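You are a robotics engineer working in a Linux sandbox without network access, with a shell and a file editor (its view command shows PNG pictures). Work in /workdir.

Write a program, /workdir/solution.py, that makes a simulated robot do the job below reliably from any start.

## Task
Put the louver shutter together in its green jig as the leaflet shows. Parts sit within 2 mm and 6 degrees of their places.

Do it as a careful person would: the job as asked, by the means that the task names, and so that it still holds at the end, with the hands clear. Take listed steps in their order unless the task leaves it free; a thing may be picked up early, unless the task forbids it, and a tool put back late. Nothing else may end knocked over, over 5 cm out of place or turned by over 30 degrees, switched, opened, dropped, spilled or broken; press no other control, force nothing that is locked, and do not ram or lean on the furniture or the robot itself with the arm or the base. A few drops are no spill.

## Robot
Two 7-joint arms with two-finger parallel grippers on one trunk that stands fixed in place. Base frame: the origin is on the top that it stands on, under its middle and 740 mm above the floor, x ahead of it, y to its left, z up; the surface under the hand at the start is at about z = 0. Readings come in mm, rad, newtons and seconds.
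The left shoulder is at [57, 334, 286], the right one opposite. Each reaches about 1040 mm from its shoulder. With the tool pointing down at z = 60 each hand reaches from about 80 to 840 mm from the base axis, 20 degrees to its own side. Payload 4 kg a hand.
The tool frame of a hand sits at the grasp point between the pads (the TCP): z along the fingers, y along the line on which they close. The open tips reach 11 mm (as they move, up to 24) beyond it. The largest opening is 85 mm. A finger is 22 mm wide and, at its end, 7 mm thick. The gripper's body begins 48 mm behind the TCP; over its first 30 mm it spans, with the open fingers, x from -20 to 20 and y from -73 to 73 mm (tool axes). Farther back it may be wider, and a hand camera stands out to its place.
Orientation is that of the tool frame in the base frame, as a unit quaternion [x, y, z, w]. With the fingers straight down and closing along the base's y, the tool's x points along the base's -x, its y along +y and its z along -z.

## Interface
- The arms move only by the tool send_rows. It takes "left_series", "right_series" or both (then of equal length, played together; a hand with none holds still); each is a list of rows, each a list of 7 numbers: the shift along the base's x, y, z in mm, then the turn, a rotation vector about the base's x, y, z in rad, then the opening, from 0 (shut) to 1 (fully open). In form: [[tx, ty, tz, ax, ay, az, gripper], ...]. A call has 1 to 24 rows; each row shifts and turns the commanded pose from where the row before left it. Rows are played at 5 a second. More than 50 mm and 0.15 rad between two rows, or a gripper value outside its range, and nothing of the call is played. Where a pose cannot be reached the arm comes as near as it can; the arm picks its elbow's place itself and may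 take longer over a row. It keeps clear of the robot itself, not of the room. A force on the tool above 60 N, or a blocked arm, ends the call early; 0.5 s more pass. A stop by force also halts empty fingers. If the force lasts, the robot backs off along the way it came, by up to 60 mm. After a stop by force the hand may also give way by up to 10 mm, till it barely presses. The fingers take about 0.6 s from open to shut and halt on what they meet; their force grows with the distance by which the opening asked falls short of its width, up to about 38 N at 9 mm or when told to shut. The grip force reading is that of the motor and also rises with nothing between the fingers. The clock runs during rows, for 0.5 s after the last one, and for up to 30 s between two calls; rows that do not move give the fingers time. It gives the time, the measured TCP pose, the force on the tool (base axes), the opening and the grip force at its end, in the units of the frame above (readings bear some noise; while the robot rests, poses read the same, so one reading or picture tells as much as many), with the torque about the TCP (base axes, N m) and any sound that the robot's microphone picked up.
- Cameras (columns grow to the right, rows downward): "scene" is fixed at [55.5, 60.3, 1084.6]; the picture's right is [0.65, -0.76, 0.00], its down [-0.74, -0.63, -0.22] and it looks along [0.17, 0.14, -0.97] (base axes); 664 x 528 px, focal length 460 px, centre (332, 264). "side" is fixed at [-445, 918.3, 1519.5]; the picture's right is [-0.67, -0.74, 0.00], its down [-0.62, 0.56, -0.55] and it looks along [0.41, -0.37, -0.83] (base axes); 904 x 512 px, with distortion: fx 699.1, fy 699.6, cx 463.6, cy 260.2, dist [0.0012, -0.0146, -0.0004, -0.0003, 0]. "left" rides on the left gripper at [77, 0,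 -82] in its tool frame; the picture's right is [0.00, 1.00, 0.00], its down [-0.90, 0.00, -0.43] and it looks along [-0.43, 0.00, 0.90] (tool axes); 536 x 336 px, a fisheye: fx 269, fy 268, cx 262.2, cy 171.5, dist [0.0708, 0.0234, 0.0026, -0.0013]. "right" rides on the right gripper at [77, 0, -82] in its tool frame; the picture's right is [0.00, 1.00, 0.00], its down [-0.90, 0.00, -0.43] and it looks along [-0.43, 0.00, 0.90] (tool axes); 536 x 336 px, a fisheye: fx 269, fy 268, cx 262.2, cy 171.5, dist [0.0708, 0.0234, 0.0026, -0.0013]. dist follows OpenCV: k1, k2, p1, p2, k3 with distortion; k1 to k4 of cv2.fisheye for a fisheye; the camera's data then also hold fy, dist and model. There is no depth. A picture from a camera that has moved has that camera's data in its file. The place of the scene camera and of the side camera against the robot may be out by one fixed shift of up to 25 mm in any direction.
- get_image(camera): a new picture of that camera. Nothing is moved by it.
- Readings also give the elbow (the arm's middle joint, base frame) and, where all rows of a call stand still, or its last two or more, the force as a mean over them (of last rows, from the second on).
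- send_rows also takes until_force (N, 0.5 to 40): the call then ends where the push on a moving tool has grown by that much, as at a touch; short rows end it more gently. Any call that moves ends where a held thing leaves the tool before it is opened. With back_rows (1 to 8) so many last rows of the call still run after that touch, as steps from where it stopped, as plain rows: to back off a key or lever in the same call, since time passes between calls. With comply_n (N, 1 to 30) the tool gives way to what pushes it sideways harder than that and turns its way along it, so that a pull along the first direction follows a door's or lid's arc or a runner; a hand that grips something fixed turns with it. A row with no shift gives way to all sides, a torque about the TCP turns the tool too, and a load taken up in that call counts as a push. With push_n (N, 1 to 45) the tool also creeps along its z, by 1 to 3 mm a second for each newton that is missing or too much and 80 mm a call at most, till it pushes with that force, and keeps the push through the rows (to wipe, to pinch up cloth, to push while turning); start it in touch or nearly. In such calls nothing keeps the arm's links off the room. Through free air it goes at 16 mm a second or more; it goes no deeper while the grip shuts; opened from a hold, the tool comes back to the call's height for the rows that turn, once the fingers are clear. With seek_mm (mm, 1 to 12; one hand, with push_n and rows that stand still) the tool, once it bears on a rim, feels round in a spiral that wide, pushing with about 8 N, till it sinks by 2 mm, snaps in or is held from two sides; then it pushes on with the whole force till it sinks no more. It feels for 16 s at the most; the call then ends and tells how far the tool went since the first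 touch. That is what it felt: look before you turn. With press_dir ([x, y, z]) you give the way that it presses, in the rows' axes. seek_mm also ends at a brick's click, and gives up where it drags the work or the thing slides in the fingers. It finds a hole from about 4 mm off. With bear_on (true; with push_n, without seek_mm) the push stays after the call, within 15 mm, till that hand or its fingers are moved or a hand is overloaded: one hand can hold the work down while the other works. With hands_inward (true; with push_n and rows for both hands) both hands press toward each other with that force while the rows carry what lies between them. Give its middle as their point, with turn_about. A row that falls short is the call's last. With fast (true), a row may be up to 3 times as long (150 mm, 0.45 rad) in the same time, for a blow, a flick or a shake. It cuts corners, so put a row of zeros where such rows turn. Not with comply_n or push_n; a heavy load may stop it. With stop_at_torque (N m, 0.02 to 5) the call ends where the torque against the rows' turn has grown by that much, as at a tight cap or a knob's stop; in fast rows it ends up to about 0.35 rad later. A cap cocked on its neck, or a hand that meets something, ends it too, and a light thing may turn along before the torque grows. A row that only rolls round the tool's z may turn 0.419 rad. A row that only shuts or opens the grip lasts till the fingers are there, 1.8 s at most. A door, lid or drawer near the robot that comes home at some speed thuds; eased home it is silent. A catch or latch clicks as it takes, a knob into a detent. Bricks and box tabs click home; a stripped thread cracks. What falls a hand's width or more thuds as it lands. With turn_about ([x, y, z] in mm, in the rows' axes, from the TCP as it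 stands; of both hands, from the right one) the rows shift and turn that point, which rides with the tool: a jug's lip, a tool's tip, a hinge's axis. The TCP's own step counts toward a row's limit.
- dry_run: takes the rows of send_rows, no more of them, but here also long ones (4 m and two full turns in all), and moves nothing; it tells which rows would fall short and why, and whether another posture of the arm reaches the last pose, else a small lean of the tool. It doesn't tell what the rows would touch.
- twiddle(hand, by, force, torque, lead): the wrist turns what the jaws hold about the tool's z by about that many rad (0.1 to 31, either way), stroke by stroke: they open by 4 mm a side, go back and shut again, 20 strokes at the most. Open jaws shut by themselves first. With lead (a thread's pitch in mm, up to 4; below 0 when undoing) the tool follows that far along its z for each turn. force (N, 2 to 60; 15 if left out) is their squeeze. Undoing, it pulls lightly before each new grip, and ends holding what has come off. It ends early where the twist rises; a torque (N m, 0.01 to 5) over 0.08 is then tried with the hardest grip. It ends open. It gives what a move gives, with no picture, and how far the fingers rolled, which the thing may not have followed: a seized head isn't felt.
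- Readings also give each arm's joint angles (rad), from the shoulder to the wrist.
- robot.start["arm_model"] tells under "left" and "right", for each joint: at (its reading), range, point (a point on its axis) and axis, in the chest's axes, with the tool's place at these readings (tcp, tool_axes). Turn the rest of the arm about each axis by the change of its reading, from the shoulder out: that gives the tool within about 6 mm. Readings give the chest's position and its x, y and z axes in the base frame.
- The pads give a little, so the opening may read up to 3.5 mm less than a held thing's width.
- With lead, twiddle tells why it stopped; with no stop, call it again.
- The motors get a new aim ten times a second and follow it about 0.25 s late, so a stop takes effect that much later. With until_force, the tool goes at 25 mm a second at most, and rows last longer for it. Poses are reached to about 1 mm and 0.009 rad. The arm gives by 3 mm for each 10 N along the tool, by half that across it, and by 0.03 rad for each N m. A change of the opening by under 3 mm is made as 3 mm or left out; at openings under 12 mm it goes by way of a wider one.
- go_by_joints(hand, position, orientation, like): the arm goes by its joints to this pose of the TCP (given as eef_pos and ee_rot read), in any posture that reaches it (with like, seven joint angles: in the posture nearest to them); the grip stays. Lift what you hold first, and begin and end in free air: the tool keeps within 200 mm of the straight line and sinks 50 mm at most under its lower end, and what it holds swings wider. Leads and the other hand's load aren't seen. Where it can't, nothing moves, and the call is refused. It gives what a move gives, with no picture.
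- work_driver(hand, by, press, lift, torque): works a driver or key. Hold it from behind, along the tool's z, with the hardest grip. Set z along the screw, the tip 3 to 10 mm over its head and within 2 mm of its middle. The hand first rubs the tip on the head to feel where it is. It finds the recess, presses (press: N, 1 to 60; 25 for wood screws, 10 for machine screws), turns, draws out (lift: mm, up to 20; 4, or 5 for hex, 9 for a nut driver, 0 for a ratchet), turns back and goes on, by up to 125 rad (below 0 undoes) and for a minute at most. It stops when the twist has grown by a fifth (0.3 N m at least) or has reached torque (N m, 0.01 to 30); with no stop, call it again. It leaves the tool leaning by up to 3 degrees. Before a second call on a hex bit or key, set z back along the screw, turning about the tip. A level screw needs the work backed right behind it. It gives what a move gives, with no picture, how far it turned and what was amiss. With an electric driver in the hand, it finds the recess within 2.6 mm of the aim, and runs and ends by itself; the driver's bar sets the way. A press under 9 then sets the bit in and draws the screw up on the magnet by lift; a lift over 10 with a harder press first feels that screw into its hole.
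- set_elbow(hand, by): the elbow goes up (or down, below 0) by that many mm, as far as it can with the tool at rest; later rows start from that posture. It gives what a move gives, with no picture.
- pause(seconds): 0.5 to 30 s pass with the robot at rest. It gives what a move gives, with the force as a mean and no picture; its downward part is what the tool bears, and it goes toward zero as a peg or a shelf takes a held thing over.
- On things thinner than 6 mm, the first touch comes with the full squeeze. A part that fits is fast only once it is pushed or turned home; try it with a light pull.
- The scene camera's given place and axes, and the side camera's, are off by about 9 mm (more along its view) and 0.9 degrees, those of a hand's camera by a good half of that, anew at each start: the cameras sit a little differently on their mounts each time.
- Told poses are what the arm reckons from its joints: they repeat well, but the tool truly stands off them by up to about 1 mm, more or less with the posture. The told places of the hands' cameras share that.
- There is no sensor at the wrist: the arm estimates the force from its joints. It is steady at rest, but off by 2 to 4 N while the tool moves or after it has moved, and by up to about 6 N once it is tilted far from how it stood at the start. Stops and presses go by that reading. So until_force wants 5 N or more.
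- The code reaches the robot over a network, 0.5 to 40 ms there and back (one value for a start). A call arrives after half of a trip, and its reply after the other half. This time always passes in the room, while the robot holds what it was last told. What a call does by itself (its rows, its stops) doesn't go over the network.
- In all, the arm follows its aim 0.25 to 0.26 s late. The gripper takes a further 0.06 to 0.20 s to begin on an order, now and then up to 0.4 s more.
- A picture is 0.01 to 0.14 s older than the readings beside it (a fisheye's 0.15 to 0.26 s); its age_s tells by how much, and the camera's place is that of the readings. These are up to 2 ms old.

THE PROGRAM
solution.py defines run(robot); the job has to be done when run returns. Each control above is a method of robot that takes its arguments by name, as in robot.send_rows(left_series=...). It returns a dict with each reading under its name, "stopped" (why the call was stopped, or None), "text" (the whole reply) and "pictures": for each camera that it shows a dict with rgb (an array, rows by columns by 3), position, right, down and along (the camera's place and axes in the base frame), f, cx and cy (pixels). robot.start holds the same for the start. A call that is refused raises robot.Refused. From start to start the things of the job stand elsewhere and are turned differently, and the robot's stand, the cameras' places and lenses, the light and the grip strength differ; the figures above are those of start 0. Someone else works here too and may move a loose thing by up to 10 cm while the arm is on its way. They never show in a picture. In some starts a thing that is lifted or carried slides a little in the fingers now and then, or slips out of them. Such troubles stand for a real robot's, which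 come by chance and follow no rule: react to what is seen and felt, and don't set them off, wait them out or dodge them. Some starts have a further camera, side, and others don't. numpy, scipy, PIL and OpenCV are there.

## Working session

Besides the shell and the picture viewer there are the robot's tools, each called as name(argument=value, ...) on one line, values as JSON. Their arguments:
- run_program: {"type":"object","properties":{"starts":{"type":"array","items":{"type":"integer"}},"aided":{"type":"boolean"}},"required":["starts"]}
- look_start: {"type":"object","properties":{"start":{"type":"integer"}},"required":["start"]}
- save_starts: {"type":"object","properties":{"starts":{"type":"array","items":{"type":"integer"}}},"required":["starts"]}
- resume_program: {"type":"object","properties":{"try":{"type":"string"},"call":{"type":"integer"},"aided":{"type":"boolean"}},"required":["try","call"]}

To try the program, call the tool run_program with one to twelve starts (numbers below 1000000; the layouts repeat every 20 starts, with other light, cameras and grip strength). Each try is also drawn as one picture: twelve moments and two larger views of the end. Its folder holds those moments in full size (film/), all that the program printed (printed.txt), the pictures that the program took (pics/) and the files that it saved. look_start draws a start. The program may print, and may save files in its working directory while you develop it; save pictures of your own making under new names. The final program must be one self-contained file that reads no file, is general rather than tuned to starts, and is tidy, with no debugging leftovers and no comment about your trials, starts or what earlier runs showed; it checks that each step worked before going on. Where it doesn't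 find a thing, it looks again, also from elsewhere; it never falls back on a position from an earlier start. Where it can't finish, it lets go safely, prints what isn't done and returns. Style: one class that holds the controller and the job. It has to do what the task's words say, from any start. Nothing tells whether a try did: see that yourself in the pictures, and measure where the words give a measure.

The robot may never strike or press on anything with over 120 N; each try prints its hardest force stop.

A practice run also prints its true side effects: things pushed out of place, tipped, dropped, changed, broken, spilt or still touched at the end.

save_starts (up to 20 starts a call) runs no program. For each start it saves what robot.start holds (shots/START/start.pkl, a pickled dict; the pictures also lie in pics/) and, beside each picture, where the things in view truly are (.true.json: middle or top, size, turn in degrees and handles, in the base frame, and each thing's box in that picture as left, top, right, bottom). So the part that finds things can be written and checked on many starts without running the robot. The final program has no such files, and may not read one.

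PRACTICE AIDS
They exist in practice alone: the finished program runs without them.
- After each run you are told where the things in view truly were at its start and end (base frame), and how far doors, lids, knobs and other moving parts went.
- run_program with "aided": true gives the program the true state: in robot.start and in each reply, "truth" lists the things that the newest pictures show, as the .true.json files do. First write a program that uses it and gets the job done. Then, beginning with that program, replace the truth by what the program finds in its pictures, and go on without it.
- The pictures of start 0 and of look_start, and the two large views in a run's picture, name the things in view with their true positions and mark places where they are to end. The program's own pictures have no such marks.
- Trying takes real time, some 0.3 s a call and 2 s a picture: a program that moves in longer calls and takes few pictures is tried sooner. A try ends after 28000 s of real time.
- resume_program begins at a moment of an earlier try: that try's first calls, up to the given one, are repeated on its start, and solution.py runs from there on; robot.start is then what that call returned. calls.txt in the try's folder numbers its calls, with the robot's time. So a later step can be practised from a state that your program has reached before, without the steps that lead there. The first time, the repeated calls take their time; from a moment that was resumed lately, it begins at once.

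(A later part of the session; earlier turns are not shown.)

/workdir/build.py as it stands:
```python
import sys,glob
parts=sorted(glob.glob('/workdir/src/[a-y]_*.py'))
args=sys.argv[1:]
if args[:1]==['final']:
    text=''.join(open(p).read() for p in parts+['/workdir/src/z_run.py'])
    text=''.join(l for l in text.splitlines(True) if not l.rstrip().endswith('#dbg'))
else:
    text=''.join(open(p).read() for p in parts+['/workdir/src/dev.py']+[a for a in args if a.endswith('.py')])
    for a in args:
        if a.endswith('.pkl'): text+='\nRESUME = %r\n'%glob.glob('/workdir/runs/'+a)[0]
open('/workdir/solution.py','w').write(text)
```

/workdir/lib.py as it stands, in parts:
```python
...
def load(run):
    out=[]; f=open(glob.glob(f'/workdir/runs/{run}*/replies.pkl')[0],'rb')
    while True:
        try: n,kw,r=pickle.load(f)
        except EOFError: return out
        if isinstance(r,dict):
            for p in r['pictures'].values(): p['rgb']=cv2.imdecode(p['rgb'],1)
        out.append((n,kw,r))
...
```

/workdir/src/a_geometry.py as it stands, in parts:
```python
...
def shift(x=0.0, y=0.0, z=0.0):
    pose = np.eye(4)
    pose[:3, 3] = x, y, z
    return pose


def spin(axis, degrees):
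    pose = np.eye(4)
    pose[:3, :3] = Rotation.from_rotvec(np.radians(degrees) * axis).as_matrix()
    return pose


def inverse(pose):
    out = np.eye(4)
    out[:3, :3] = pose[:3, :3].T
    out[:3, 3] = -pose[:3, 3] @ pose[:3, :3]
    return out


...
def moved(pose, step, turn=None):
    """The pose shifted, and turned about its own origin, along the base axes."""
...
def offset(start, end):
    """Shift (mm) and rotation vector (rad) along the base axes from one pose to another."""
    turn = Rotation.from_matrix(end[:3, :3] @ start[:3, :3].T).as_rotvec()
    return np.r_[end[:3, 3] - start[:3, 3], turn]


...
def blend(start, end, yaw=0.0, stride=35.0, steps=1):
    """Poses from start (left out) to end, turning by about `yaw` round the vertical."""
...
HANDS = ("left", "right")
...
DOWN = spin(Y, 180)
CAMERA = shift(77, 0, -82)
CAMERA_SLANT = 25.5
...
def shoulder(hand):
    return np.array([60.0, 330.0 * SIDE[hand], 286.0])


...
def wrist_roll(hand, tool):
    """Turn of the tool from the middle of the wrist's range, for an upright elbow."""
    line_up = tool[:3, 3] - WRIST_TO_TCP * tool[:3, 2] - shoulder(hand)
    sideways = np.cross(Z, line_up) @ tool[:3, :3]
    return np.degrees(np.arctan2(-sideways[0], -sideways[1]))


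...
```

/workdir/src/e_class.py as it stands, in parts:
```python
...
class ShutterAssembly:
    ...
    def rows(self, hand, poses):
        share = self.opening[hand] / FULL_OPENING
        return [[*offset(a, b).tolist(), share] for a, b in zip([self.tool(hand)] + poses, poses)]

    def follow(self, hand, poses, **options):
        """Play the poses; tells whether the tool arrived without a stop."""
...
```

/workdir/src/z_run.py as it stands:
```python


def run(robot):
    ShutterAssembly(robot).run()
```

run_program(starts=[3], aided=true)

```text
start 3: the program ran to its end; ended at 180 s after 92 calls; force stops 0; side effects: door latch stile is still touched; picture: runs/009_start3/film.png
truly, at the start (base frame, mm): hinge stile middle [335.0, 257.0, 14.0], turned -177.0 degrees; plain stile middle [306.0, 343.0, 14.0], turned 178.0 degrees; shutter rail middle [445.0, -295.0, 14.0], turned 1.0 degrees; cover strip middle [308.0, 415.0, 5.0], turned 1.0 degrees; shutter rail middle [515.0, -327.0, 14.0], turned -3.0 degrees; cover strip middle [330.0, 515.0, 5.0], turned 12.0 degrees; corner peg middle [515.0, 141.0, 19.0], turned -10.0 degrees; corner peg middle [654.0, -231.0, 19.0], turned -62.0 degrees; corner peg middle [507.0, -185.0, 19.0], turned 98.0 degrees; corner peg middle [395.0, -353.0, 19.0], turned 39.0 degrees; louver slat middle [302.0, -226.0, 22.0], turned -90.0 degrees; louver slat middle [302.0, -254.0, 22.0], turned -90.0 degrees; louver slat middle [302.0, -282.0, 22.0], turned -90.0 degrees; louver slat middle [302.0, -310.0, 22.0], turned -90.0 degrees; louver slat middle [302.0, -338.0, 22.0], turned -90.0 degrees; louver slat middle [302.0, -366.0, 22.0], turned -90.0 degrees
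truly, at the end (base frame, mm): hinge stile middle [256.0, 20.0, 26.0], turned -90.0 degrees; plain stile middle [415.0, 20.0, 44.0], turned -90.0 degrees; shutter rail middle [445.0, -295.0, 14.0], turned 1.0 degrees; cover strip middle [308.0, 415.0, 5.0], turned 1.0 degrees; shutter rail middle [515.0, -327.0, 14.0], turned -3.0 degrees; cover strip middle [330.0, 515.0, 5.0], turned 12.0 degrees; corner peg middle [515.0, 141.0, 19.0], turned -10.0 degrees; corner peg middle [654.0, -231.0, 19.0], turned -62.0 degrees; corner peg middle [507.0, -185.0, 19.0], turned 98.0 degrees; corner peg middle [395.0, -353.0, 19.0], turned 39.0 degrees; louver slat middle [302.0, -226.0, 22.0], turned -90.0 degrees; louver slat middle [302.0, -254.0, 22.0], turned -90.0 degrees; louver slat middle [302.0, -282.0, 22.0], turned -90.0 degrees; louver slat middle [302.0, -310.0, 22.0], turned -90.0 degrees; louver slat middle [302.0, -338.0, 22.0], turned -90.0 degrees; louver slat middle [302.0, -366.0, 22.0], turned -90.0 degrees
jig (336.6 19.8 12.0 | 0.0 0.0 0.0) leaflet (550.5 19.7 6.0 | 0.0 30.0 0.0) 0.85 ['(-1.1 -4.6 5.2 | -0.2 0.5 0.0)', '(-0.5 6.1 10.9 | -0.3 0.2 -0.4)']
   seen peg (456.4 656.5 19.0 | 0.0 0.0 167.1) [0.53]
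   seen peg (668.7 -230.5 4.8 | 179.0 90.0 -176.6) [0.54]
hinge stile call 40 right cost 0.5 0.2 0.1 grip (0.0 0.0 15.2 | 180.0 0.0 180.0) 44 44 0 cpu 0.0
  look 0.81 (334.8 253.0 14.1 | -0.0 -0.0 -177.2) moved [ 0.3 -1.2  0. ]
  gripped 34.0 22.0 [-1.3, 0.9, 0.3] (0.1 -0.4 -0.7 | -0.1 -0.0 -0.4)
  in hand 0.85 (-0.5 -0.4 -0.0 | 0.4 -0.1 -0.3) 34.0
  insert 0.8 of 0 (-0.5 -0.3 0.8 | 0.3 0.1 -0.2) [-1.5, 0.2, 6.8]
  confirm 0.88 (-0.4 -0.1 0.6 | -0.1 -0.2 -0.1)
plain stile call 59 left cost 1.1 0.0 0.4 grip (-4.8 0.0 17.0 | -180.0 12.0 -180.0) 44 44 0 cpu 0.0
  look 0.87 (305.1 343.2 14.1 | 0.0 -0.0 177.5) moved [-0.1  0.2  0. ]
  gripped 34.0 22.4 [-1.2, 2.0, 2.8] (0.1 -0.0 -0.5 | -0.1 0.2 0.0)
  in hand 0.91 (-0.5 -0.3 -0.1 | 0.1 -0.3 -0.2) 34.0
   [74] stopped: stopped in row 5 (left hand): the force on the tool changed by as much as was asked; the commanded pose now lies on the row's line, as far along as the tool got
  insert 3.7 of 0 (-0.9 -0.1 3.7 | -0.3 0.0 -0.0) [1.4, 0.6, -0.3]
  in hand 0.89 (0.6 0.4 0.3 | -0.1 -1.3 0.1) 34.0
  insert 11.0 of 0 (-1.2 0.1 11.0 | -0.2 -0.3 -0.4) [-1.1, 2.5, 0.0]
  in hand 0.89 (-0.0 -0.4 0.0 | -0.1 0.0 -0.1) 34.0
  insert 5.0 of 0 (-1.9 0.7 5.0 | -0.4 0.1 -0.4) [-2.0, 0.0, 1.7]
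Traceback (most recent call last):
  File "solution.py", line 1134, in run
    experiment(job) if 'experiment' in globals() else job.run()
                                                      ~~~~~~~^^
  File "solution.py", line 1089, in run
    self.fill(place)
    ~~~~~~~~~^^^^^^^
  File "solution.py", line 1080, in fill
    self.seat(plan, place)
    ~~~~~~~~~^^^^^^^^^^^^^
  File "solution.py", line 1048, in seat
    raise RuntimeError(f"{place.name} does not go in")
RuntimeError: plain stile does not go in

calls 92 real 92 cpu 20 robot t 179.9
```

```bash
cd /workdir; cat > track.py <<'E'
from lib import *
log=load(sys.argv[1]); a,b=int(sys.argv[2]),int(sys.argv[3])
def tool(r,h):
    p=shift(*r[h+'_eef_pos']); p[:3,:3]=Rotation.from_quat(r[h+'_ee_rot']).as_matrix(); return p
last=log[0][2]; base=int(sys.argv[4]) if len(sys.argv)>4 else 0
for i,(n,kw,r) in enumerate(log):
    i+=base
    if n=='send_rows' and isinstance(r,dict):
        h='left' if 'left_series' in kw else 'right'; rows=np.array(kw[h+'_series']); p=tool(last,h)
        for row in rows: p=moved(p,row[:3],row[3:6])
        if a<=i<=b: print(i,h[0],len(rows),'sum',rows[:,:3].sum(0).round(1),'miss',(offset(p,tool(r,h))*[1,1,1,1e3,1e3,1e3]).round(1),'F',r[h+'_ft_force'],'w',r[h+'_width'],{k:v for k,v in kw.items() if 'series' not in k} or '','STOP' if r['stopped'] else '','dt %.1f'%(r['t']-last['t']))
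    elif a<=i<=b: print(i,n)
    if isinstance(r,dict) and 'left_eef_pos' in r: last=r
E
python3 track.py 009_start3 44 92
```

```text
44 get_image
45 r 2 sum [1.3 0.3 0.4] miss [ 0.2  0.3  0.4 -0.  -0.1 -1.6] F [-1.2, 0.6, -0.3] w 44.0   dt 1.0
46 r 2 sum [-0.2 -0.3 -0.4] miss [ 0.1  0.3  0.4 -0.  -0.1 -1.6] F [-1.3, 0.5, -0.3] w 44.0   dt 0.9
47 r 2 sum [-0.1 -0.3 -0.4] miss [ 0.  -0.6 -0.5 -0.  -0.1 -1.6] F [-1.1, 0.7, 0.5] w 44.0   dt 1.0
48 r 10 sum [ -0.    0.6 -48.1] miss [ 0.2  0.3  0.5 -2.  -0.1  6.4] F [-1.0, 1.1, 0.6] w 44.0 {'until_force': 10}  dt 2.5
49 r 3 sum [0. 0. 0.] miss [-0.2  0.1  0.2  0.   0.   0. ] F [-1.3, 0.9, 0.3] w 34.0   dt 1.5
50 r 4 sum [-0.  -0.4 52.9] miss [ 0.1 -0.1 -0.6  2.  -0.  -3.6] F [-0.4, -0.9, -2.4] w 34.0   dt 1.3
51 r 16 sum [ -76.3 -233.1  -22.2] miss [-1.2  0.4  0.6 -0.  -2.9  2.7] F [0.4, 0.6, 0.1] w 34.0   dt 3.7
52 get_image
53 r 2 sum [ 1.6 -0.9 -6.6] miss [ 0.6 -0.4 -0.2  3.1 -0.2 -3.3] F [-1.3, 1.5, 0.5] w 34.0   dt 1.1
54 r 2 sum [-0.6  0.4  0.2] miss [-0.4  0.2  0.4 -6.8  1.2  5.3] F [0.1, 1.6, -0.9] w 34.0   dt 0.9
55 r 2 sum [ 0.4 -0.2 -0.4] miss [ 0.3 -0.2  0.1  3.1 -0.2 -4.7] F [-1.4, 0.6, -0.5] w 34.0   dt 0.9
56 r 5 sum [ -0.3   0.2 -14.6] miss [-0.3  0.5  2.3  1.7 -4.4 -3.3] F [-1.5, 0.2, 6.8] w 34.0 {'until_force': 10}  dt 1.5
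57 r 3 sum [0. 0. 0.] miss [ 0.1 -0.1  0.  -0.   2.8  0. ] F [-0.2, 1.2, 1.8] w 44.8   dt 1.8
58 r 7 sum [ 0.2 -0.4 49.2] miss [-0.  -1.  -2.5  0.3 -0.2  2.4] F [-0.5, 0.2, -1.8] w 44.8   dt 1.9
59 get_image
60 r 21 sum [  71.  -538.3  231.3] miss [ 0.5 -0.2 -1.   2.7  3.6 -0.6] F [-0.4, 1.7, -0.1] w 44.8   dt 4.8
61 l 13 sum [ -20.1 -177.6 -240.3] miss [-0.1  0.4 -0.4 -0.9 -2.9 -3.6] F [0.2, 2.5, 1.6] w 64.5   dt 3.5
62 get_image
63 l 2 sum [ 0.1 -0.2  0.4] miss [-0.1  0.2 -0.3 -0.9 -5.2 -2.4] F [0.1, 2.8, 1.5] w 44.5   dt 1.1
64 l 2 sum [ 0.1 -0.2  0.3] miss [ 0.1 -0.   0.7  4.3  2.9  7.1] F [0.0, 2.2, 1.7] w 44.5   dt 0.9
65 l 2 sum [-0.1  0.  -0.7] miss [ 0.  -0.1 -0.5  1.2  3.  -2.6] F [0.8, 1.8, 1.3] w 44.5   dt 0.9
66 l 10 sum [ -0.    0.1 -48.2] miss [-0.1 -0.2  0.2 -2.6 -0.9 -0.2] F [0.2, 1.9, 2.2] w 44.5 {'until_force': 10}  dt 2.5
67 l 3 sum [0. 0. 0.] miss [ 0.3  0.2  0.3 -0.  -2.  -0. ] F [-1.2, 2.0, 2.8] w 34.0   dt 1.6
68 l 4 sum [-0.2  0.  53.2] miss [-0.3 -0.7  0.3 -2.7 -2.9 -0.2] F [-0.3, 1.9, -1.1] w 34.0   dt 1.3
69 l 22 sum [ 104.9 -317.6  -23.1] miss [-0.1  1.  -0.2 -4.6  1.7  2.5] F [-1.0, 2.1, 0.9] w 34.0   dt 5.3
70 get_image
71 l 2 sum [ 0.4 -1.7 -5.6] miss [ 0.1  0.1 -0.4  0.4 -3.6 -1.1] F [-0.8, 0.2, 0.3] w 34.0   dt 1.1
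72 l 2 sum [-0.1 -0.1  0.4] miss [ 0.2  0.2 -0.3  0.4 -3.6 -1.1] F [-0.7, 0.3, 0.0] w 34.0   dt 0.9
73 l 2 sum [-0.2 -0.2  0.3] miss [0.2 0.1 0.4 3.2 5.1 0.8] F [-1.1, 0.0, -0.3] w 34.0   dt 0.9
74 l 5 sum [ -0.2  -0.1 -14.9] miss [-0.   0.9  5.2  0.2  5.  -0.6] F [1.4, 0.6, -0.3] w 34.0 {'until_force': 10} STOP dt 1.8
75 l 2 sum [ 0.  -0.9 15.3] miss [-0.1 -0.8  0.6 -1.  -2.2 -1.3] F [-0.5, 0.2, -0.6] w 34.0   dt 0.9
76 l 2 sum [ 0.1  0.8 -0.6] miss [ 0.1  0.3  0.1 -1.  -2.2 -1.3] F [-0.9, 0.1, -0.5] w 34.0   dt 0.9
77 get_image
78 l 2 sum [-0.5 -0.  -6.4] miss [-0.5  0.1 -0.5 -4.2  3.1  0.5] F [1.2, 1.6, -0.3] w 34.0   dt 1.1
79 l 2 sum [ 0.5 -0.1  0.5] miss [0.9 0.  0.7 4.3 0.2 0.8] F [0.5, 1.7, 0.0] w 34.0   dt 1.0
80 l 2 sum [-0.9 -0.  -0.7] miss [-0.2  0.3 -0.3 -5.7  4.6  1.8] F [0.1, 1.5, 0.3] w 34.0   dt 1.7
81 l 5 sum [  0.2  -0.3 -14.2] miss [ 0.2  1.3 12.5 -5.7  3.8 -6.7] F [-1.1, 2.5, 0.0] w 34.0 {'until_force': 10}  dt 1.6
82 l 2 sum [-0.2 -1.3  8. ] miss [ 0.8 -0.4 -0.   2.8 -1.2  0.9] F [-0.1, 1.8, -0.1] w 34.0   dt 0.9
83 l 2 sum [-0.8  0.4  0. ] miss [-0.5 -0.1 -0.3  2.8  1.6  0.7] F [0.2, 1.9, 0.7] w 34.0   dt 1.0
84 l 2 sum [0.5 0.1 0.3] miss [-0.2  0.8  0.7 -4.3  3.2  1.9] F [-0.8, 0.8, 0.2] w 34.0   dt 0.9
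85 get_image
86 l 2 sum [ 0.5 -0.8 -6.7] miss [ 0.9  0.4 -0.1 -3.7  4.9  0.2] F [-1.2, 0.6, 0.0] w 34.0   dt 1.2
87 l 2 sum [-0.9 -0.4  0.1] miss [-0.   0.5  0.8 -6.5 -4.3 -7.5] F [0.0, 1.6, -0.2] w 34.0   dt 1.1
88 l 2 sum [ 0.  -0.5 -0.8] miss [-0.1  0.4  0.6 -6.5 -1.5 -7.7] F [0.2, 1.3, -0.3] w 34.0   dt 0.7
89 l 6 sum [  0.1  -0.4 -15.1] miss [ 0.9  1.8  6.5  2.1  7.1 -7.1] F [-2.0, 0.0, 1.7] w 34.0 {'until_force': 10}  dt 1.5
90 l 2 sum [-0.9 -1.8 14. ] miss [ 1.3  0.5 -0.1 -7.9  0.9  3.4] F [-0.1, -0.1, -1.1] w 34.0   dt 0.9
91 l 2 sum [-1.3 -0.5  0.1] miss [-0.2 -0.2 -0.2 -2.2 -2.   2.3] F [0.4, 0.8, -0.8] w 34.0   dt 0.9
92 l 2 sum [0.2 0.2 0.2] miss [-0.3  0.  -0.   7.7 -4.2 -6. ] F [0.1, 1.2, -1.2] w 34.0   dt 0.9
```

```bash
cd /workdir; python3 - <<'E'
from lib import *
log=load('009_start3')
for i in (56,74,81,89): print(i,log[i][2]['text'][:420].replace('\n',' | '),'\n',[k for k in log[i][2] if not k.startswith(('left','right'))])
for i in range(70,93):
    r=log[i][2]
    if 'left_joint angles' in r: print(i,r['left_joint angles'],r['left_eef_pos'])
E
```

```text
56 t: 132.4 | left_eef_pos: [330.0, 520.6, 320.1] | left_ee_rot: [0.984, 0.175, -0.004, 0.0] | left_ft_force: [-1.0, 0.9, 0.8] | left_torque: [-0.14, -0.05, 0.06] | left_width: 85.2 | left_grip_force: 0.1 | left_joint angles: [1.304, -0.134, 1.826, 1.78, 0.138, 1.335, 0.138] | left_elbow: [60.1, 382.0, 703.9] | right_eef_pos: [258.7, 19.8, 42.0] | right_ee_rot: [0.706, 0.708, 0.0, -0.002] | right_ft_force: [-1.5, 0.2, 6.8] | right_torque: [-0. 
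 ['stopped', 'text', 't', 'chest position', 'chest axes', 'truth', 'pictures']
74 t: 162.7 | left_eef_pos: [414.9, 24.9, 46.9] | left_ee_rot: [0.702, 0.704, -0.074, 0.07] | left_ft_force: [1.4, 0.6, -0.3] | left_torque: [0.09, 0.35, 0.03] | left_width: 34.0 | left_grip_force: 21.7 | left_joint angles: [3.058, -0.96, 2.108, 1.925, 1.031, 0.735, -3.053] | left_elbow: [402.2, 343.9, 532.1] | right_eef_pos: [330.6, -519.9, 319.0] | right_ee_rot: [0.985, -0.174, -0.002, -0.001] | right_ft_force: [-0.5, 1.7, -0.3] | right_torq 
 ['stopped', 'text', 't', 'chest position', 'chest axes', 'stopped in row 5 (left hand)', 'truth', 'pictures']
81 t: 169.9 | left_eef_pos: [414.7, 25.6, 53.9] | left_ee_rot: [0.706, 0.702, -0.067, 0.065] | left_ft_force: [-1.1, 2.5, 0.0] | left_torque: [-0.3, -0.08, 0.15] | left_width: 34.0 | left_grip_force: 21.9 | left_joint angles: [3.056, -0.96, 2.077, 1.916, 1.035, 0.782, -3.054] | left_elbow: [400.8, 345.0, 532.1] | left hand out of reach, approached as far as the arm can: row 2 (row 2: joint 1, 7 at its end (1 is at the shoulder); short by 
 ['stopped', 'text', 't', 'chest position', 'chest axes', 'truth', 'pictures']
89 t: 177.2 | left_eef_pos: [415.7, 26.1, 47.9] | left_ee_rot: [0.706, 0.703, -0.065, 0.062] | left_ft_force: [-2.0, 0.0, 1.7] | left_torque: [-0.01, 0.15, 0.1] | left_width: 34.0 | left_grip_force: 21.9 | left_joint angles: [3.065, -0.969, 2.091, 1.911, 1.04, 0.778, -3.058] | left_elbow: [404.1, 342.0, 529.1] | left hand out of reach, approached as far as the arm can: row 5 (row 5: joint 1, 7 at its end (1 is at the shoulder); short by  
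 ['stopped', 'text', 't', 'chest position', 'chest axes', 'truth', 'pictures']
71 [3.06, -0.932, 2.11, 1.927, 1.002, 0.731, -3.035] [415.0, 24.1, 55.8]
72 [3.06, -0.93, 2.11, 1.927, 1.002, 0.731, -3.035] [415.1, 24.2, 55.9]
73 [3.058, -0.935, 2.105, 1.916, 0.99, 0.745, -3.023] [415.1, 24.1, 56.6]
74 [3.058, -0.96, 2.108, 1.925, 1.031, 0.735, -3.053] [414.9, 24.9, 46.9]
75 [3.047, -0.932, 2.079, 1.923, 1.004, 0.756, -3.04] [414.8, 23.2, 62.8]
76 [3.044, -0.934, 2.08, 1.923, 1.005, 0.754, -3.039] [415.0, 24.3, 62.3]
78 [3.058, -0.956, 2.075, 1.916, 1.033, 0.782, -3.067] [414.0, 24.4, 55.4]
79 [3.065, -0.953, 2.077, 1.909, 1.028, 0.792, -3.065] [415.4, 24.3, 56.6]
80 [3.058, -0.955, 2.075, 1.916, 1.031, 0.782, -3.065] [414.3, 24.6, 55.6]
81 [3.056, -0.96, 2.077, 1.916, 1.035, 0.782, -3.054] [414.7, 25.6, 53.9]
82 [3.061, -0.946, 2.066, 1.904, 1.014, 0.805, -3.056] [415.3, 23.9, 61.9]
83 [3.061, -0.944, 2.066, 1.908, 1.016, 0.803, -3.06] [414.0, 24.2, 61.6]
84 [3.051, -0.946, 2.061, 1.911, 1.012, 0.798, -3.053] [414.3, 25.1, 62.6]
86 [3.058, -0.956, 2.075, 1.909, 1.026, 0.785, -3.058] [415.7, 24.7, 55.8]
87 [3.056, -0.951, 2.077, 1.92, 1.037, 0.777, -3.06] [414.8, 24.8, 56.7]
88 [3.058, -0.951, 2.077, 1.92, 1.037, 0.777, -3.06] [414.7, 24.7, 56.5]
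89 [3.065, -0.969, 2.091, 1.911, 1.04, 0.778, -3.058] [415.7, 26.1, 47.9]
90 [3.049, -0.944, 2.066, 1.915, 1.018, 0.785, -3.054] [416.1, 24.8, 61.8]
91 [3.061, -0.941, 2.072, 1.913, 1.019, 0.791, -3.063] [414.6, 24.1, 61.7]
92 [3.067, -0.941, 2.072, 1.909, 1.019, 0.801, -3.058] [414.5, 24.3, 61.9]
```

```bash
cd /workdir; cat > joints.py <<'E'
from lib import *
log=load(sys.argv[1]); a,b=int(sys.argv[2]),int(sys.argv[3]); last={}
def tool(r,h):
    p=shift(*r[h+'_eef_pos']); p[:3,:3]=Rotation.from_quat(r[h+'_ee_rot']).as_matrix(); return p
for i,(n,kw,r) in enumerate(log):
    if isinstance(r,dict) and 'left_eef_pos' in r and a<=i<=b:
        for h in HANDS:
            q=np.degrees(r[h+'_joint angles'])
            if h not in last or abs(q-last[h]).max()>8:
                T=tool(r,h); w=T[:3,3]-310*T[:3,2]-shoulder(h); sp=np.linalg.norm(w)
                q2=90-np.degrees(np.arcsin(w[2]/sp))-np.degrees(np.arccos(np.clip((sp**2+420.8**2-314.3**2)/(2*sp*420.8),-1,1)))
                print(i,n[:4],h[0],T[:3,3].round().astype(int),q.round().astype(int),'q2',round(q2),'roll',round(wrist_roll(h,T)),'elbow',np.round(r[h+'_elbow']).astype(int)); last[h]=q
E
python3 joints.py 009_start3 0 72
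```

```text
0 star l [496 220 250] [-11  27 -37  89  17  70 151] q2 22 roll 166 elbow [241 371 663]
0 star r [ 488 -241  293] [-27  30 -63  85  27  81 143] q2 18 roll -168 elbow [ 242 -432  651]
1 send l [497 220 321] [-11  24 -39  79  15  82 153] q2 19 roll 166 elbow [222 368 672]
3 send r [ 354 -477  320] [-50   4 -25 100   1  76  34] q2 3 roll -36 elbow [  73 -355  706]
4 send r [ 331 -519  320] [-53   4 -19 100   1  76  13] q2 3 roll -15 elbow [  72 -355  706]
5 send l [485 165 320] [ 17  20  -5  79   1  81 -12] q2 20 roll -10 elbow [201 291 680]
6 send l [479 138 320] [ 31  21  10  78  -3  81 -91] q2 21 roll -95 elbow [192 258 679]
8 send l [230  60 320] [ 47   2 -12 102   1  76 -58] q2 2 roll -58 elbow [ 75 322 706]
10 send l [300 330 320] [ 53 -14  42 113  10  78  66] q2 -9 roll 81 elbow [  5 415 694]
12 send l [520 480 320] [ 17  33  64  74 -29  90  43] q2 24 roll 18 elbow [287 271 635]
14 send l [330 610 320] [ 11  31  91  93 -31  88   2] q2 11 roll -34 elbow [278 299 644]
16 send r [ 480 -139  320] [   1   25  -36   77   15   82 -107] q2 21 roll 95 elbow [ 233 -333  669]
18 send r [229 -61 320] [  3   6 -59 101   5  76 -64] q2 2 roll 58 elbow [ 101 -336  705]
20 send r [ 300 -330  320] [ 40 -12  32 113   7  78  70] q2 -9 roll -80 elbow [  -1 -390  698]
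22 send r [ 520 -479  320] [ 13  29  53  75 -23  87  38] q2 24 roll -18 elbow [ 268 -291  650]
24 send r [ 331 -611  320] [  9  24  81  93 -24  84  -6] q2 11 roll 34 elbow [ 236 -313  668]
26 send r [336  20 200] [ 98  58  97  97 -57  92 -57] q2 25 roll 111 elbow [ 22  28 504]
28 send r [336  20 150] [ 94  46  72 102 -47  69  44] q2 29 roll 0 elbow [ 49 -25 576]
30 send r [336  20 201] [ 83  29  47  97 -23  64 132] q2 24 roll -110 elbow [  93 -124  651]
32 send r [ 332 -477  311] [ 78   2 112 107  -2  74  30] q2 1 roll -23 elbow [  78 -312  706]
33 send r [ 331 -520  320] [ 81  -5 115 102   4  76  13] q2 3 roll -16 elbow [  70 -361  706]
34 send l [335 199 238] [ 97  13  85 117 -14  62  81] q2 5 roll 60 elbow [ 59 229 695]
35 send l [338  20 202] [ 83  26  50 103 -23  61 133] q2 21 roll 110 elbow [ 90 144 662]
37 send l [336  19 150] [ 94  43  75 108 -46  67  46] q2 25 roll 0 elbow [ 49  36 587]
39 send l [336  19 200] [ 98  57 101 104 -56  91 -52] q2 21 roll -110 elbow [ 23 -26 507]
41 send l [330 521 320] [ 75  -8 105 102   8  76   8] q2 4 roll 15 elbow [ 60 382 704]
42 send r [334 220  88] [ 89  65  66  65 -57  81 -30] q2 53 roll 62 elbow [ 75  55 456]
43 send r [334 253  78] [ 87  69  65  57 -59  83 -34] q2 58 roll 62 elbow [ 87  63 433]
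51 send r [257  20  61] [ 95  43  52 115 -47  46  75] q2 34 roll -29 elbow [ 42 -42 592]
60 send r [ 330 -520  319] [ 83  -5 116 102   5  76  12] q2 4 roll -15 elbow [  71 -363  705]
61 send l [310 343  79] [137 -35 128 131  38  46 -35] q2 25 roll 4 elbow [245 482 632]
66 send l [310 343  31] [143 -42 137 133  48  38 -43] q2 33 roll 4 elbow [292 483 602]
68 send l [310 342  85] [136 -35 127 131  37  47 -34] q2 24 roll 4 elbow [239 483 635]
69 send l [414  26  62] [ 175  -51  123  111   54   40 -171] q2 36 roll -125 elbow [385 341 553]
```

```bash
cd /workdir; python3 - <<'E'
from lib import *
log=load('009_start3')
def tool(r,h):
    p=shift(*r[h+'_eef_pos']); p[:3,:3]=Rotation.from_quat(r[h+'_ee_rot']).as_matrix(); return p
cmd={h:tool(log[0][2],h) for h in HANDS}
for i,(n,kw,r) in enumerate(log[:74]):
    if n=='send_rows':
        h='left' if 'left_series' in kw else 'right'; rows=np.array(kw[h+'_series'])
        for row in rows: cmd[h]=moved(cmd[h],row[:3],row[3:6])
        e=offset(cmd[h],tool(r,h))*[1,1,1,1e3,1e3,1e3]
        if h=='right' and i>15: print(i,h[0],len(rows),(rows.sum(0)[:6]*[1,1,1,1e3,1e3,1e3]).round(1),'act-cmd',e.round(1))
E
```

```text
16 r 16 [ 149.2  379.2    0.2    5.4    1.  -872. ] act-cmd [ 0.3  0.9  0.3 -4.2 -2.3 -1.5]
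18 r 14 [-249.7   79.4   -0.1   -1.9    3.8 1222.6] act-cmd [-0.5 -0.   0.8 -3.3 -0.8 -3.5]
20 r 15 [  70.8 -269.1   -0.5    5.2   -0.5 1398.3] act-cmd [-0.7 -0.5  1.  -1.1 -1.9 -3.1]
22 r 15 [  220.2  -149.5    -0.2    -0.     -1.8 -1396.6] act-cmd [-1.1  0.2  0.9 -4.  -1.2  2.9]
24 r 15 [ -189.6  -130.7     0.1     2.6     0.2 -1402.3] act-cmd [-0.5 -0.4  1.3 -0.1 -0.4  5.3]
26 r 23 [   5.6  630.3 -120.4   -2.5    3.7  376.3] act-cmd [-0.9 -0.1  1.6 -4.4 -0.2 -3.7]
28 r 19 [   0.4   -0.3  -50.3    2.3    3.  1928.9] act-cmd [-0.5  0.3  1.1 -0.1 -0.5 -5.6]
30 r 19 [  -0.3   -0.3   50.5    3.4   -0.5 1921.7] act-cmd [-1.1  0.8  2.1  4.1 -2.5 -5.6]
32 r 24 [   -5.2  -497.    109.5     1.4     2.4 -2917.5] act-cmd [ 0.2  0.5  2.3 -0.4 -2.8 -2.3]
33 r 5 [  -0.4  -43.2    9.5    0.3   -0.2 -253.7] act-cmd [ 0.   0.9  2.2 -0.8 -2.  -0.4]
42 r 24 [   3.1  741.7 -232.1   -3.9    3.8  378. ] act-cmd [-0.2 -0.7  2.  -4.3  1.9 -0.6]
43 r 4 [  0.1  32.2 -10.1  -0.2   0.1  16.4] act-cmd [-0.8 -0.5  1.8  0.  -2.2 -3. ]
45 r 2 [1.3 0.3 0.4 0.  0.1 1.6] act-cmd [-0.5 -0.2  2.3  0.  -2.2 -4.7]
46 r 2 [-0.2 -0.3 -0.4  0.   0.1  1.6] act-cmd [-0.4  0.1  2.7  0.  -2.3 -6.3]
47 r 2 [-0.1 -0.3 -0.4  0.   0.1  1.6] act-cmd [-0.3 -0.5  2.2  0.  -2.4 -7.9]
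48 r 10 [ -0.    0.6 -48.1   0.    0.1   1.6] act-cmd [-0.1 -0.2  2.7 -1.9 -2.5 -1.5]
49 r 3 [0. 0. 0. 0. 0. 0.] act-cmd [-0.3 -0.1  2.9 -1.9 -2.5 -1.5]
50 r 4 [-0.  -0.4 52.9  2.   0.1 -6.4] act-cmd [-0.2 -0.2  2.4  0.  -2.5 -5.1]
51 r 16 [ -76.3 -233.1  -22.2   -1.2   -1.3 1525. ] act-cmd [-1.3  0.1  2.9  2.4 -2.9 -2.4]
53 r 2 [ 1.6 -0.9 -6.6  1.1 10.1  3.3] act-cmd [-0.7 -0.2  2.7  5.5 -3.1 -5.7]
54 r 2 [-0.6  0.4  0.2 -3.1  0.2  3.3] act-cmd [-1.2 -0.   3.1 -1.2 -1.9 -0.4]
55 r 2 [ 0.4 -0.2 -0.4  6.8 -1.2 -5.3] act-cmd [-0.9 -0.2  3.1  1.9 -2.1 -5.1]
56 r 5 [ -0.3   0.2 -14.6  -3.1   0.2   4.7] act-cmd [-1.3  0.3  5.4  3.6 -6.5 -8.4]
57 r 3 [0. 0. 0. 0. 0. 0.] act-cmd [-1.2  0.2  5.4  3.6 -3.7 -8.4]
58 r 7 [ 0.2 -0.4 49.2 -1.7  1.6  3.3] act-cmd [-1.2 -0.8  2.9  3.9 -3.9 -6. ]
60 r 21 [   71.   -538.3   231.3    -5.6    -2.5 -1928.3] act-cmd [-0.7 -1.   1.9 -2.4  1.2 -6.6]
```

```bash
cd /workdir; mkdir -p exp; cat > exp/track1.py <<'E'

def experiment(job):
    np.set_printoptions(precision=1,suppress=True,linewidth=200)
    h='right'; r=job.robot
    job.follow(h,blend(job.tool(h),shift(300,-100,160)@spin(Z,-90)@DOWN,-90))
    print(r.set_elbow(hand=h,by=100)[h+'_joint angles'])
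    def go(rows,**kw):
        job.reading=r.send_rows(right_series=[list(map(float,x))+[1] for x in rows],**kw)
        return offset(P0,job.tool(h))*[1,1,1,1e3,1e3,1e3]
    P0=job.tool(h); go([[0]*6]); P0=job.tool(h)
    def show(n,L,cols): print(n); [print('  ',c,np.array(L)[:,c]) for c in cols]
    show('A y .25',[go([[0,s*.25,0,0,0,0]]) for s in [1]*12+[-1]*12],[0,1,2,3,4,5])
    show('B rz 2',[go([[0,0,0,0,0,s*.002]]) for s in [1]*10+[-1]*10],[0,1,5])
    show('B rx 2',[go([[0,0,0,s*.002,0,0]]) for s in [1]*10+[-1]*10],[1,3,5])
    show('C',[go([[0,0,12,0,0,0]]+[[0,0,-3,0,0,0]]*4) for s in range(8)],range(6))
    show('D',[go([[0,.3,12,0,0,.002]]+[[0,0,-3,0,0,0]]*4) for s in range(10)],range(6))
    show('E',[go([[0,0,-3,0,0,0]]) for s in range(12)],range(6))
    show('F',[go([[0,0,-3,0,0,0]],until_force=10) for s in range(8)],range(6))
    show('G',[go([[0,0,0,0,0,0]]*5) for s in range(4)],range(6))
E
python3 build.py exp/track1.py
```

```text
(no output)
```

run_program(starts=[3], aided=true)

```text
start 3: the program ran to its end; ended at 98 s after 109 calls; force stops 0; side effects: none; picture: runs/010_start3/film.png
truly, at the start (base frame, mm): hinge stile middle [335.0, 257.0, 14.0], turned -177.0 degrees; plain stile middle [306.0, 343.0, 14.0], turned 178.0 degrees; shutter rail middle [445.0, -295.0, 14.0], turned 1.0 degrees; cover strip middle [308.0, 415.0, 5.0], turned 1.0 degrees; shutter rail middle [515.0, -327.0, 14.0], turned -3.0 degrees; cover strip middle [330.0, 515.0, 5.0], turned 12.0 degrees; corner peg middle [515.0, 141.0, 19.0], turned -10.0 degrees; corner peg middle [654.0, -231.0, 19.0], turned -62.0 degrees; corner peg middle [507.0, -185.0, 19.0], turned 98.0 degrees; corner peg middle [395.0, -353.0, 19.0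], turned 39.0 degrees; louver slat middle [302.0, -226.0, 22.0], turned -90.0 degrees; louver slat middle [302.0, -254.0, 22.0], turned -90.0 degrees; louver slat middle [302.0, -282.0, 22.0], turned -90.0 degrees; louver slat middle [302.0, -310.0, 22.0], turned -90.0 degrees; louver slat middle [302.0, -338.0, 22.0], turned -90.0 degrees; louver slat middle [302.0, -366.0, 22.0], turned -90.0 degrees
truly, at the end (base frame, mm): hinge stile middle [335.0, 257.0, 14.0], turned -177.0 degrees; plain stile middle [306.0, 343.0, 14.0], turned 178.0 degrees; shutter rail middle [445.0, -295.0, 14.0], turned 1.0 degrees; cover strip middle [308.0, 415.0, 5.0], turned 1.0 degrees; shutter rail middle [515.0, -327.0, 14.0], turned -3.0 degrees; cover strip middle [330.0, 515.0, 5.0], turned 12.0 degrees; corner peg middle [515.0, 141.0, 19.0], turned -10.0 degrees; corner peg middle [654.0, -231.0, 19.0], turned -62.0 degrees; corner peg middle [507.0, -185.0, 19.0], turned 98.0 degrees; corner peg middle [395.0, -353.0, 19.0], turned 39.0 degrees; louver slat middle [302.0, -226.0, 22.0], turned -90.0 degrees; louver slat middle [302.0, -254.0, 22.0], turned -90.0 degrees; louver slat middle [302.0, -282.0, 22.0], turned -90.0 degrees; louver slat middle [302.0, -310.0, 22.0], turned -90.0 degrees; louver slat middle [302.0, -338.0, 22.0], turned -90.0 degrees; louver slat middle [302.0, -366.0, 22.0], turned -90.0 degrees
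1.8 1.7 2.6 2.5 2.5 2.5 1.6 1.6 1.6 1.6 1.6 0.7 0.8 0.8 0.8 0.8]
   2 [ 0.   0.   0.   0.   0.   0.1  0.1  0.1  0.   0.1  0.  -0.1  0.   0.   0.   0.  -0.1  0.   0.  -0.2 -0.1 -0.2 -0.2 -0.2]
   3 [0. 0. 0. 0. 0. 0. 0. 0. 0. 0. 0. 0. 0. 0. 0. 0. 0. 0. 0. 0. 0. 0. 0. 0.]
   4 [0. 0. 0. 0. 0. 0. 0. 0. 0. 0. 0. 0. 0. 0. 0. 0. 0. 0. 0. 0. 0. 0. 0. 0.]
   5 [0. 0. 0. 0. 0. 0. 0. 0. 0. 0. 0. 0. 0. 0. 0. 0. 0. 0. 0. 0. 0. 0. 0. 0.]
B rz 2
   0 [-0.2 -0.2 -0.2 -0.2 -0.2 -0.2 -0.2 -0.2 -0.2 -0.2 -0.2 -0.2 -0.2 -0.2 -0.2 -0.2 -0.2 -0.2 -0.2 -0.1]
   1 [0.8 0.8 0.7 0.8 0.8 0.8 0.8 0.7 0.8 0.8 0.8 0.8 0.8 0.8 0.8 0.7 0.7 0.7 0.8 0.7]
   5 [ 0.   0.   8.5  8.5  8.5  8.5  8.5 17.  17.  17.  17.  17.  17.  17.   8.5  8.5  8.5  8.5  0.   0. ]
B rx 2
   1 [0.7 0.7 0.7 0.7 0.6 0.6 0.6 0.6 0.6 0.5 0.5 0.6 0.6 0.6 0.6 0.6 0.6 0.5 0.5 0.5]
   3 [ 0.   0.   0.   0.   8.5  8.5  8.5  8.5  8.5 17.  17.   7.1  8.5  8.5  8.5  8.5 -1.4 -1.4 -1.4 -1.4]
   5 [ 0.  0.  0.  0. -0. -0. -0. -0. -0. -0. -0. -0. -0. -0. -0. -0. -0. -0. -0. -0.]
C
   0 [-0.4  0.6  0.6  0.4  0.4  0.1 -0.1  0. ]
   1 [-0.2  0.   0.1 -0.3  0.3  0.1  0.2  0.3]
   2 [ 0.5  0.3  0.4 -0.1  0.2 -0.2  0.1  0.3]
   3 [-1.4  0.   0.   0.   0.   0.  -1.4 -1.4]
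   4 [-1.4  0.   0.   0.   0.   0.  -1.4 -1.4]
   5 [-0.  0.  0.  0.  0.  0. -0. -0.]
D
   0 [-0.5 -0.4 -0.4  0.1  0.3 -0.3  0.3  0.3  0.2 -0.3]
   1 [0.5 0.5 1.  1.6 1.5 1.9 2.3 2.3 2.8 3. ]
   2 [-0.2  0.3  0.1  0.1  0.2 -0.1  0.3  0.3 -0.1 -0.3]
   3 [ 0.   0.   0.   0.   0.   0.   0.  -2.8  0.  -2.8]
   4 [ 0.   0.  -0.  -0.  -0.  -0.  -0.   2.8 -0.   2.8]
   5 [ 0.   0.   8.5  8.5  8.5  8.5  7.1 15.6 15.5 15.6]
E
   0 [ 0.  -0.2 -0.2 -0.2 -0.3 -0.3 -0.1 -0.2 -0.5 -0.4  0.1 -0.1]
   1 [3.5 3.1 3.2 3.2 3.1 3.  3.4 3.6 3.2 3.1 3.1 3.3]
   2 [ -2.7  -6.   -9.1 -11.9 -15.  -18.5 -20.4 -24.4 -26.6 -30.4 -32.9 -36. ]
   3 [ 0.   0.  -2.8  0.   0.  -2.8  0.   0.   0.  -2.8  0.  -2.8]
   4 [-0.  -0.  -0.  -0.  -0.   2.8 -0.  -0.  -0.  -0.  -0.  -0. ]
   5 [15.5 15.5 17.  17.  17.  17.  15.5 15.5 17.  17.  17.  17. ]
F
   0 [ 0.1 -0.2  0.   0.1  0.   0.1 -0.2 -0.2]
   1 [3.3 3.4 3.4 3.3 3.4 3.1 3.1 3.2]
   2 [-38.5 -42.1 -45.  -48.4 -50.4 -54.3 -56.2 -60.3]
   3 [ 0.   0.   0.  -2.8  0.   0.   0.   0. ]
   4 [-0. -0. -0. -0. -0. -0. -0. -0.]
   5 [15.5 15.5 17.  17.  17.  17.  15.5 15.5]
G
   0 [-0.1 -0.1 -0.1 -0.1]
   1 [3.2 3.2 3.2 3.2]
   2 [-60. -60. -60. -60.]
   3 [0. 0. 0. 0.]
   4 [-0. -0. -0. -0.]
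   5 [15.5 15.5 15.5 15.5]
calls 109 real 32 cpu 0 robot t 98.1
```

```bash
cd /workdir; head -c 700 runs/010_start3/printed.txt; python3 - <<'E'
from lib import *
np.set_printoptions(precision=2,suppress=True,linewidth=170)
for run in ['009_start3','008_start10']:
  log=load(run)
  def cam(p):
    C=shift(*p['position']); C[:3,:3]=Rotation.from_matrix(np.c_[p['right'],p['down'],p['along']]).as_matrix(); return C
  C0={h:cam(log[0][2]['pictures'][h]) for h in HANDS}
  N=CAMERA@spin(Y,-CAMERA_SLANT)@spin(Z,90)
  for i,(n,kw,r) in enumerate(log):
    if n=='get_image':
        h=kw['camera']; C=cam(r['pictures'][h]); R=Rotation.from_matrix(C[:3,:3]@C0[h][:3,:3].T)
        if h=='right' or i>60: print(i,h[0],'rotvec',np.degrees(R.as_rotvec()),'euler',R.as_euler('xyz',degrees=True),'tcp',(C@inverse(N))[:3,3]-(C0[h]@inverse(N))[:3,3])
E
```

```text
[0.398, 0.3, -0.442, 2.082, 0.173, 0.791, 0.627]
A y .25
   0 [ 0.   0.   0.   0.2  0.2  0.2  0.2  0.2 -0.1 -0.1  0.1  0.1  0.1  0.1 -0.1 -0.1 -0.2 -0.1 -0.1 -0.2 -0.2 -0.2 -0.2 -0.2]
   1 [0.  0.  0.  1.2 1.1 1.1 1.1 1.1 1.8 1.7 2.6 2.5 2.5 2.5 1.6 1.6 1.6 1.6 1.6 0.7 0.8 0.8 0.8 0.8]
   2 [ 0.   0.   0.   0.   0.   0.1  0.1  0.1  0.   0.1  0.  -0.1  0.   0.   0.   0.  -0.1  0.   0.  -0.2 -0.1 -0.2 -0.2 -0.2]
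   3 [0. 0. 0. 0. 0. 0. 0. 0. 0. 0. 0. 0. 0. 0. 0. 0. 0. 0. 0. 0. 0. 0. 0. 0.]
   4 [0. 0. 0. 0. 0. 0. 0. 0. 0. 0. 0. 0. 0. 0. 0. 0. 0. 0. 0. 0. 0. 0. 0. 0.]
   5 [0. 0. 0. 0. 0. 0. 0. 0. 0. 0. 0. 0. 0. 0. 0. 0. 0. 0. 0. 0. 0. 0. 0. 0.]
B rz 2
   0 [-0.2 -0.2 -0.2 -0.2 -0.2 -0.2 -0.2 -17 r rotvec [ -0.32  -0.07 109.87] euler [ -0.21   0.19 109.87] tcp [ -7.97 101.53  26.24]
19 r rotvec [  0.22   0.36 179.95] euler [  0.23  -0.14 179.95] tcp [-258.43  180.45   26.69]
21 r rotvec [ -0.11   0.   -99.99] euler [ -0.07  -0.07 -99.99] tcp [-188.11  -90.09   26.7 ]
23 r rotvec [   0.27   -0.23 -179.58] euler [   0.15    0.17 -179.58] tcp [  32.02 -238.47   26.37]
25 r rotvec [ -0.27  -0.18 100.11] euler [ -0.28   0.08 100.11] tcp [-156.84 -369.99   26.99]
27 r rotvec [ -0.25   0.43 121.15] euler [  0.21   0.35 121.15] tcp [-151.53  260.81  -93.07]
29 r rotvec [  -0.16   -0.02 -128.35] euler [  -0.04   -0.12 -128.35] tcp [-151.18  260.96 -143.73]
31 r rotvec [  0.12  -0.01 -18.29] euler [  0.12   0.01 -18.29] tcp [-151.72  260.68  -92.42]
44 r rotvec [   0.18   -0.16 -177.26] euler [   0.1     0.11 -177.26] tcp [-154.08  493.88 -215.85]
52 r rotvec [  0.19  -0.02 -89.94] euler [  0.13   0.11 -89.94] tcp [-230.55  261.14 -232.34]
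59 r rotvec [ -0.14   0.4  -89.47] euler [ -0.35   0.17 -89.47] tcp [-228.9   259.32 -204.72]
62 l rotvec [ 18.25  -0.55 176.43] euler [ -0.09 -11.81 177.36] tcp [-187.02  123.58 -171.01]
70 l rotvec [ -9.78  -9.59 -89.44] euler [ -0.15 -12.34 -89.8 ] tcp [ -82.38 -194.33 -188.46]
77 l rotvec [ -9.28  -9.35 -89.54] euler [  0.04 -11.87 -89.89] tcp [ -81.86 -195.8  -188.32]
85 l rotvec [ -8.55  -8.25 -89.59] euler [ -0.21 -10.7  -89.85] tcp [ -82.65 -195.07 -187.68]
17 r rotvec [ -0.02   0.59 110.02] euler [  0.4    0.31 110.02] tcp [ 30.03 -41.27  26.49]
19 r rotvec [ -0.1   -0.21 179.8 ] euler [ -0.13   0.06 179.8 ] tcp [-220.13   38.43   26.71]
21 r rotvec [   0.35   -0.5  -100.28] euler [   0.53   -0.04 -100.28] tcp [-149.4  -232.18   26.66]
23 r rotvec [  -0.32   -0.05 -179.55] euler [   0.03   -0.21 -179.55] tcp [  70.59 -381.57   25.78]
25 r rotvec [ -0.47   0.19 100.01] euler [ -0.14   0.42 100.01] tcp [-119.91 -511.44   27.54]
27 r rotvec [  0.29   0.14 120.94] euler [  0.22  -0.15 120.94] tcp [-104.99  119.86  -94.  ]
29 r rotvec [   0.32    0.08 -128.81] euler [   0.06    0.26 -128.81] tcp [-104.58  119.22 -143.34]
31 r rotvec [  0.07  -0.12 -19.14] euler [  0.09  -0.11 -19.14] tcp [-104.67  121.21  -91.65]
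```

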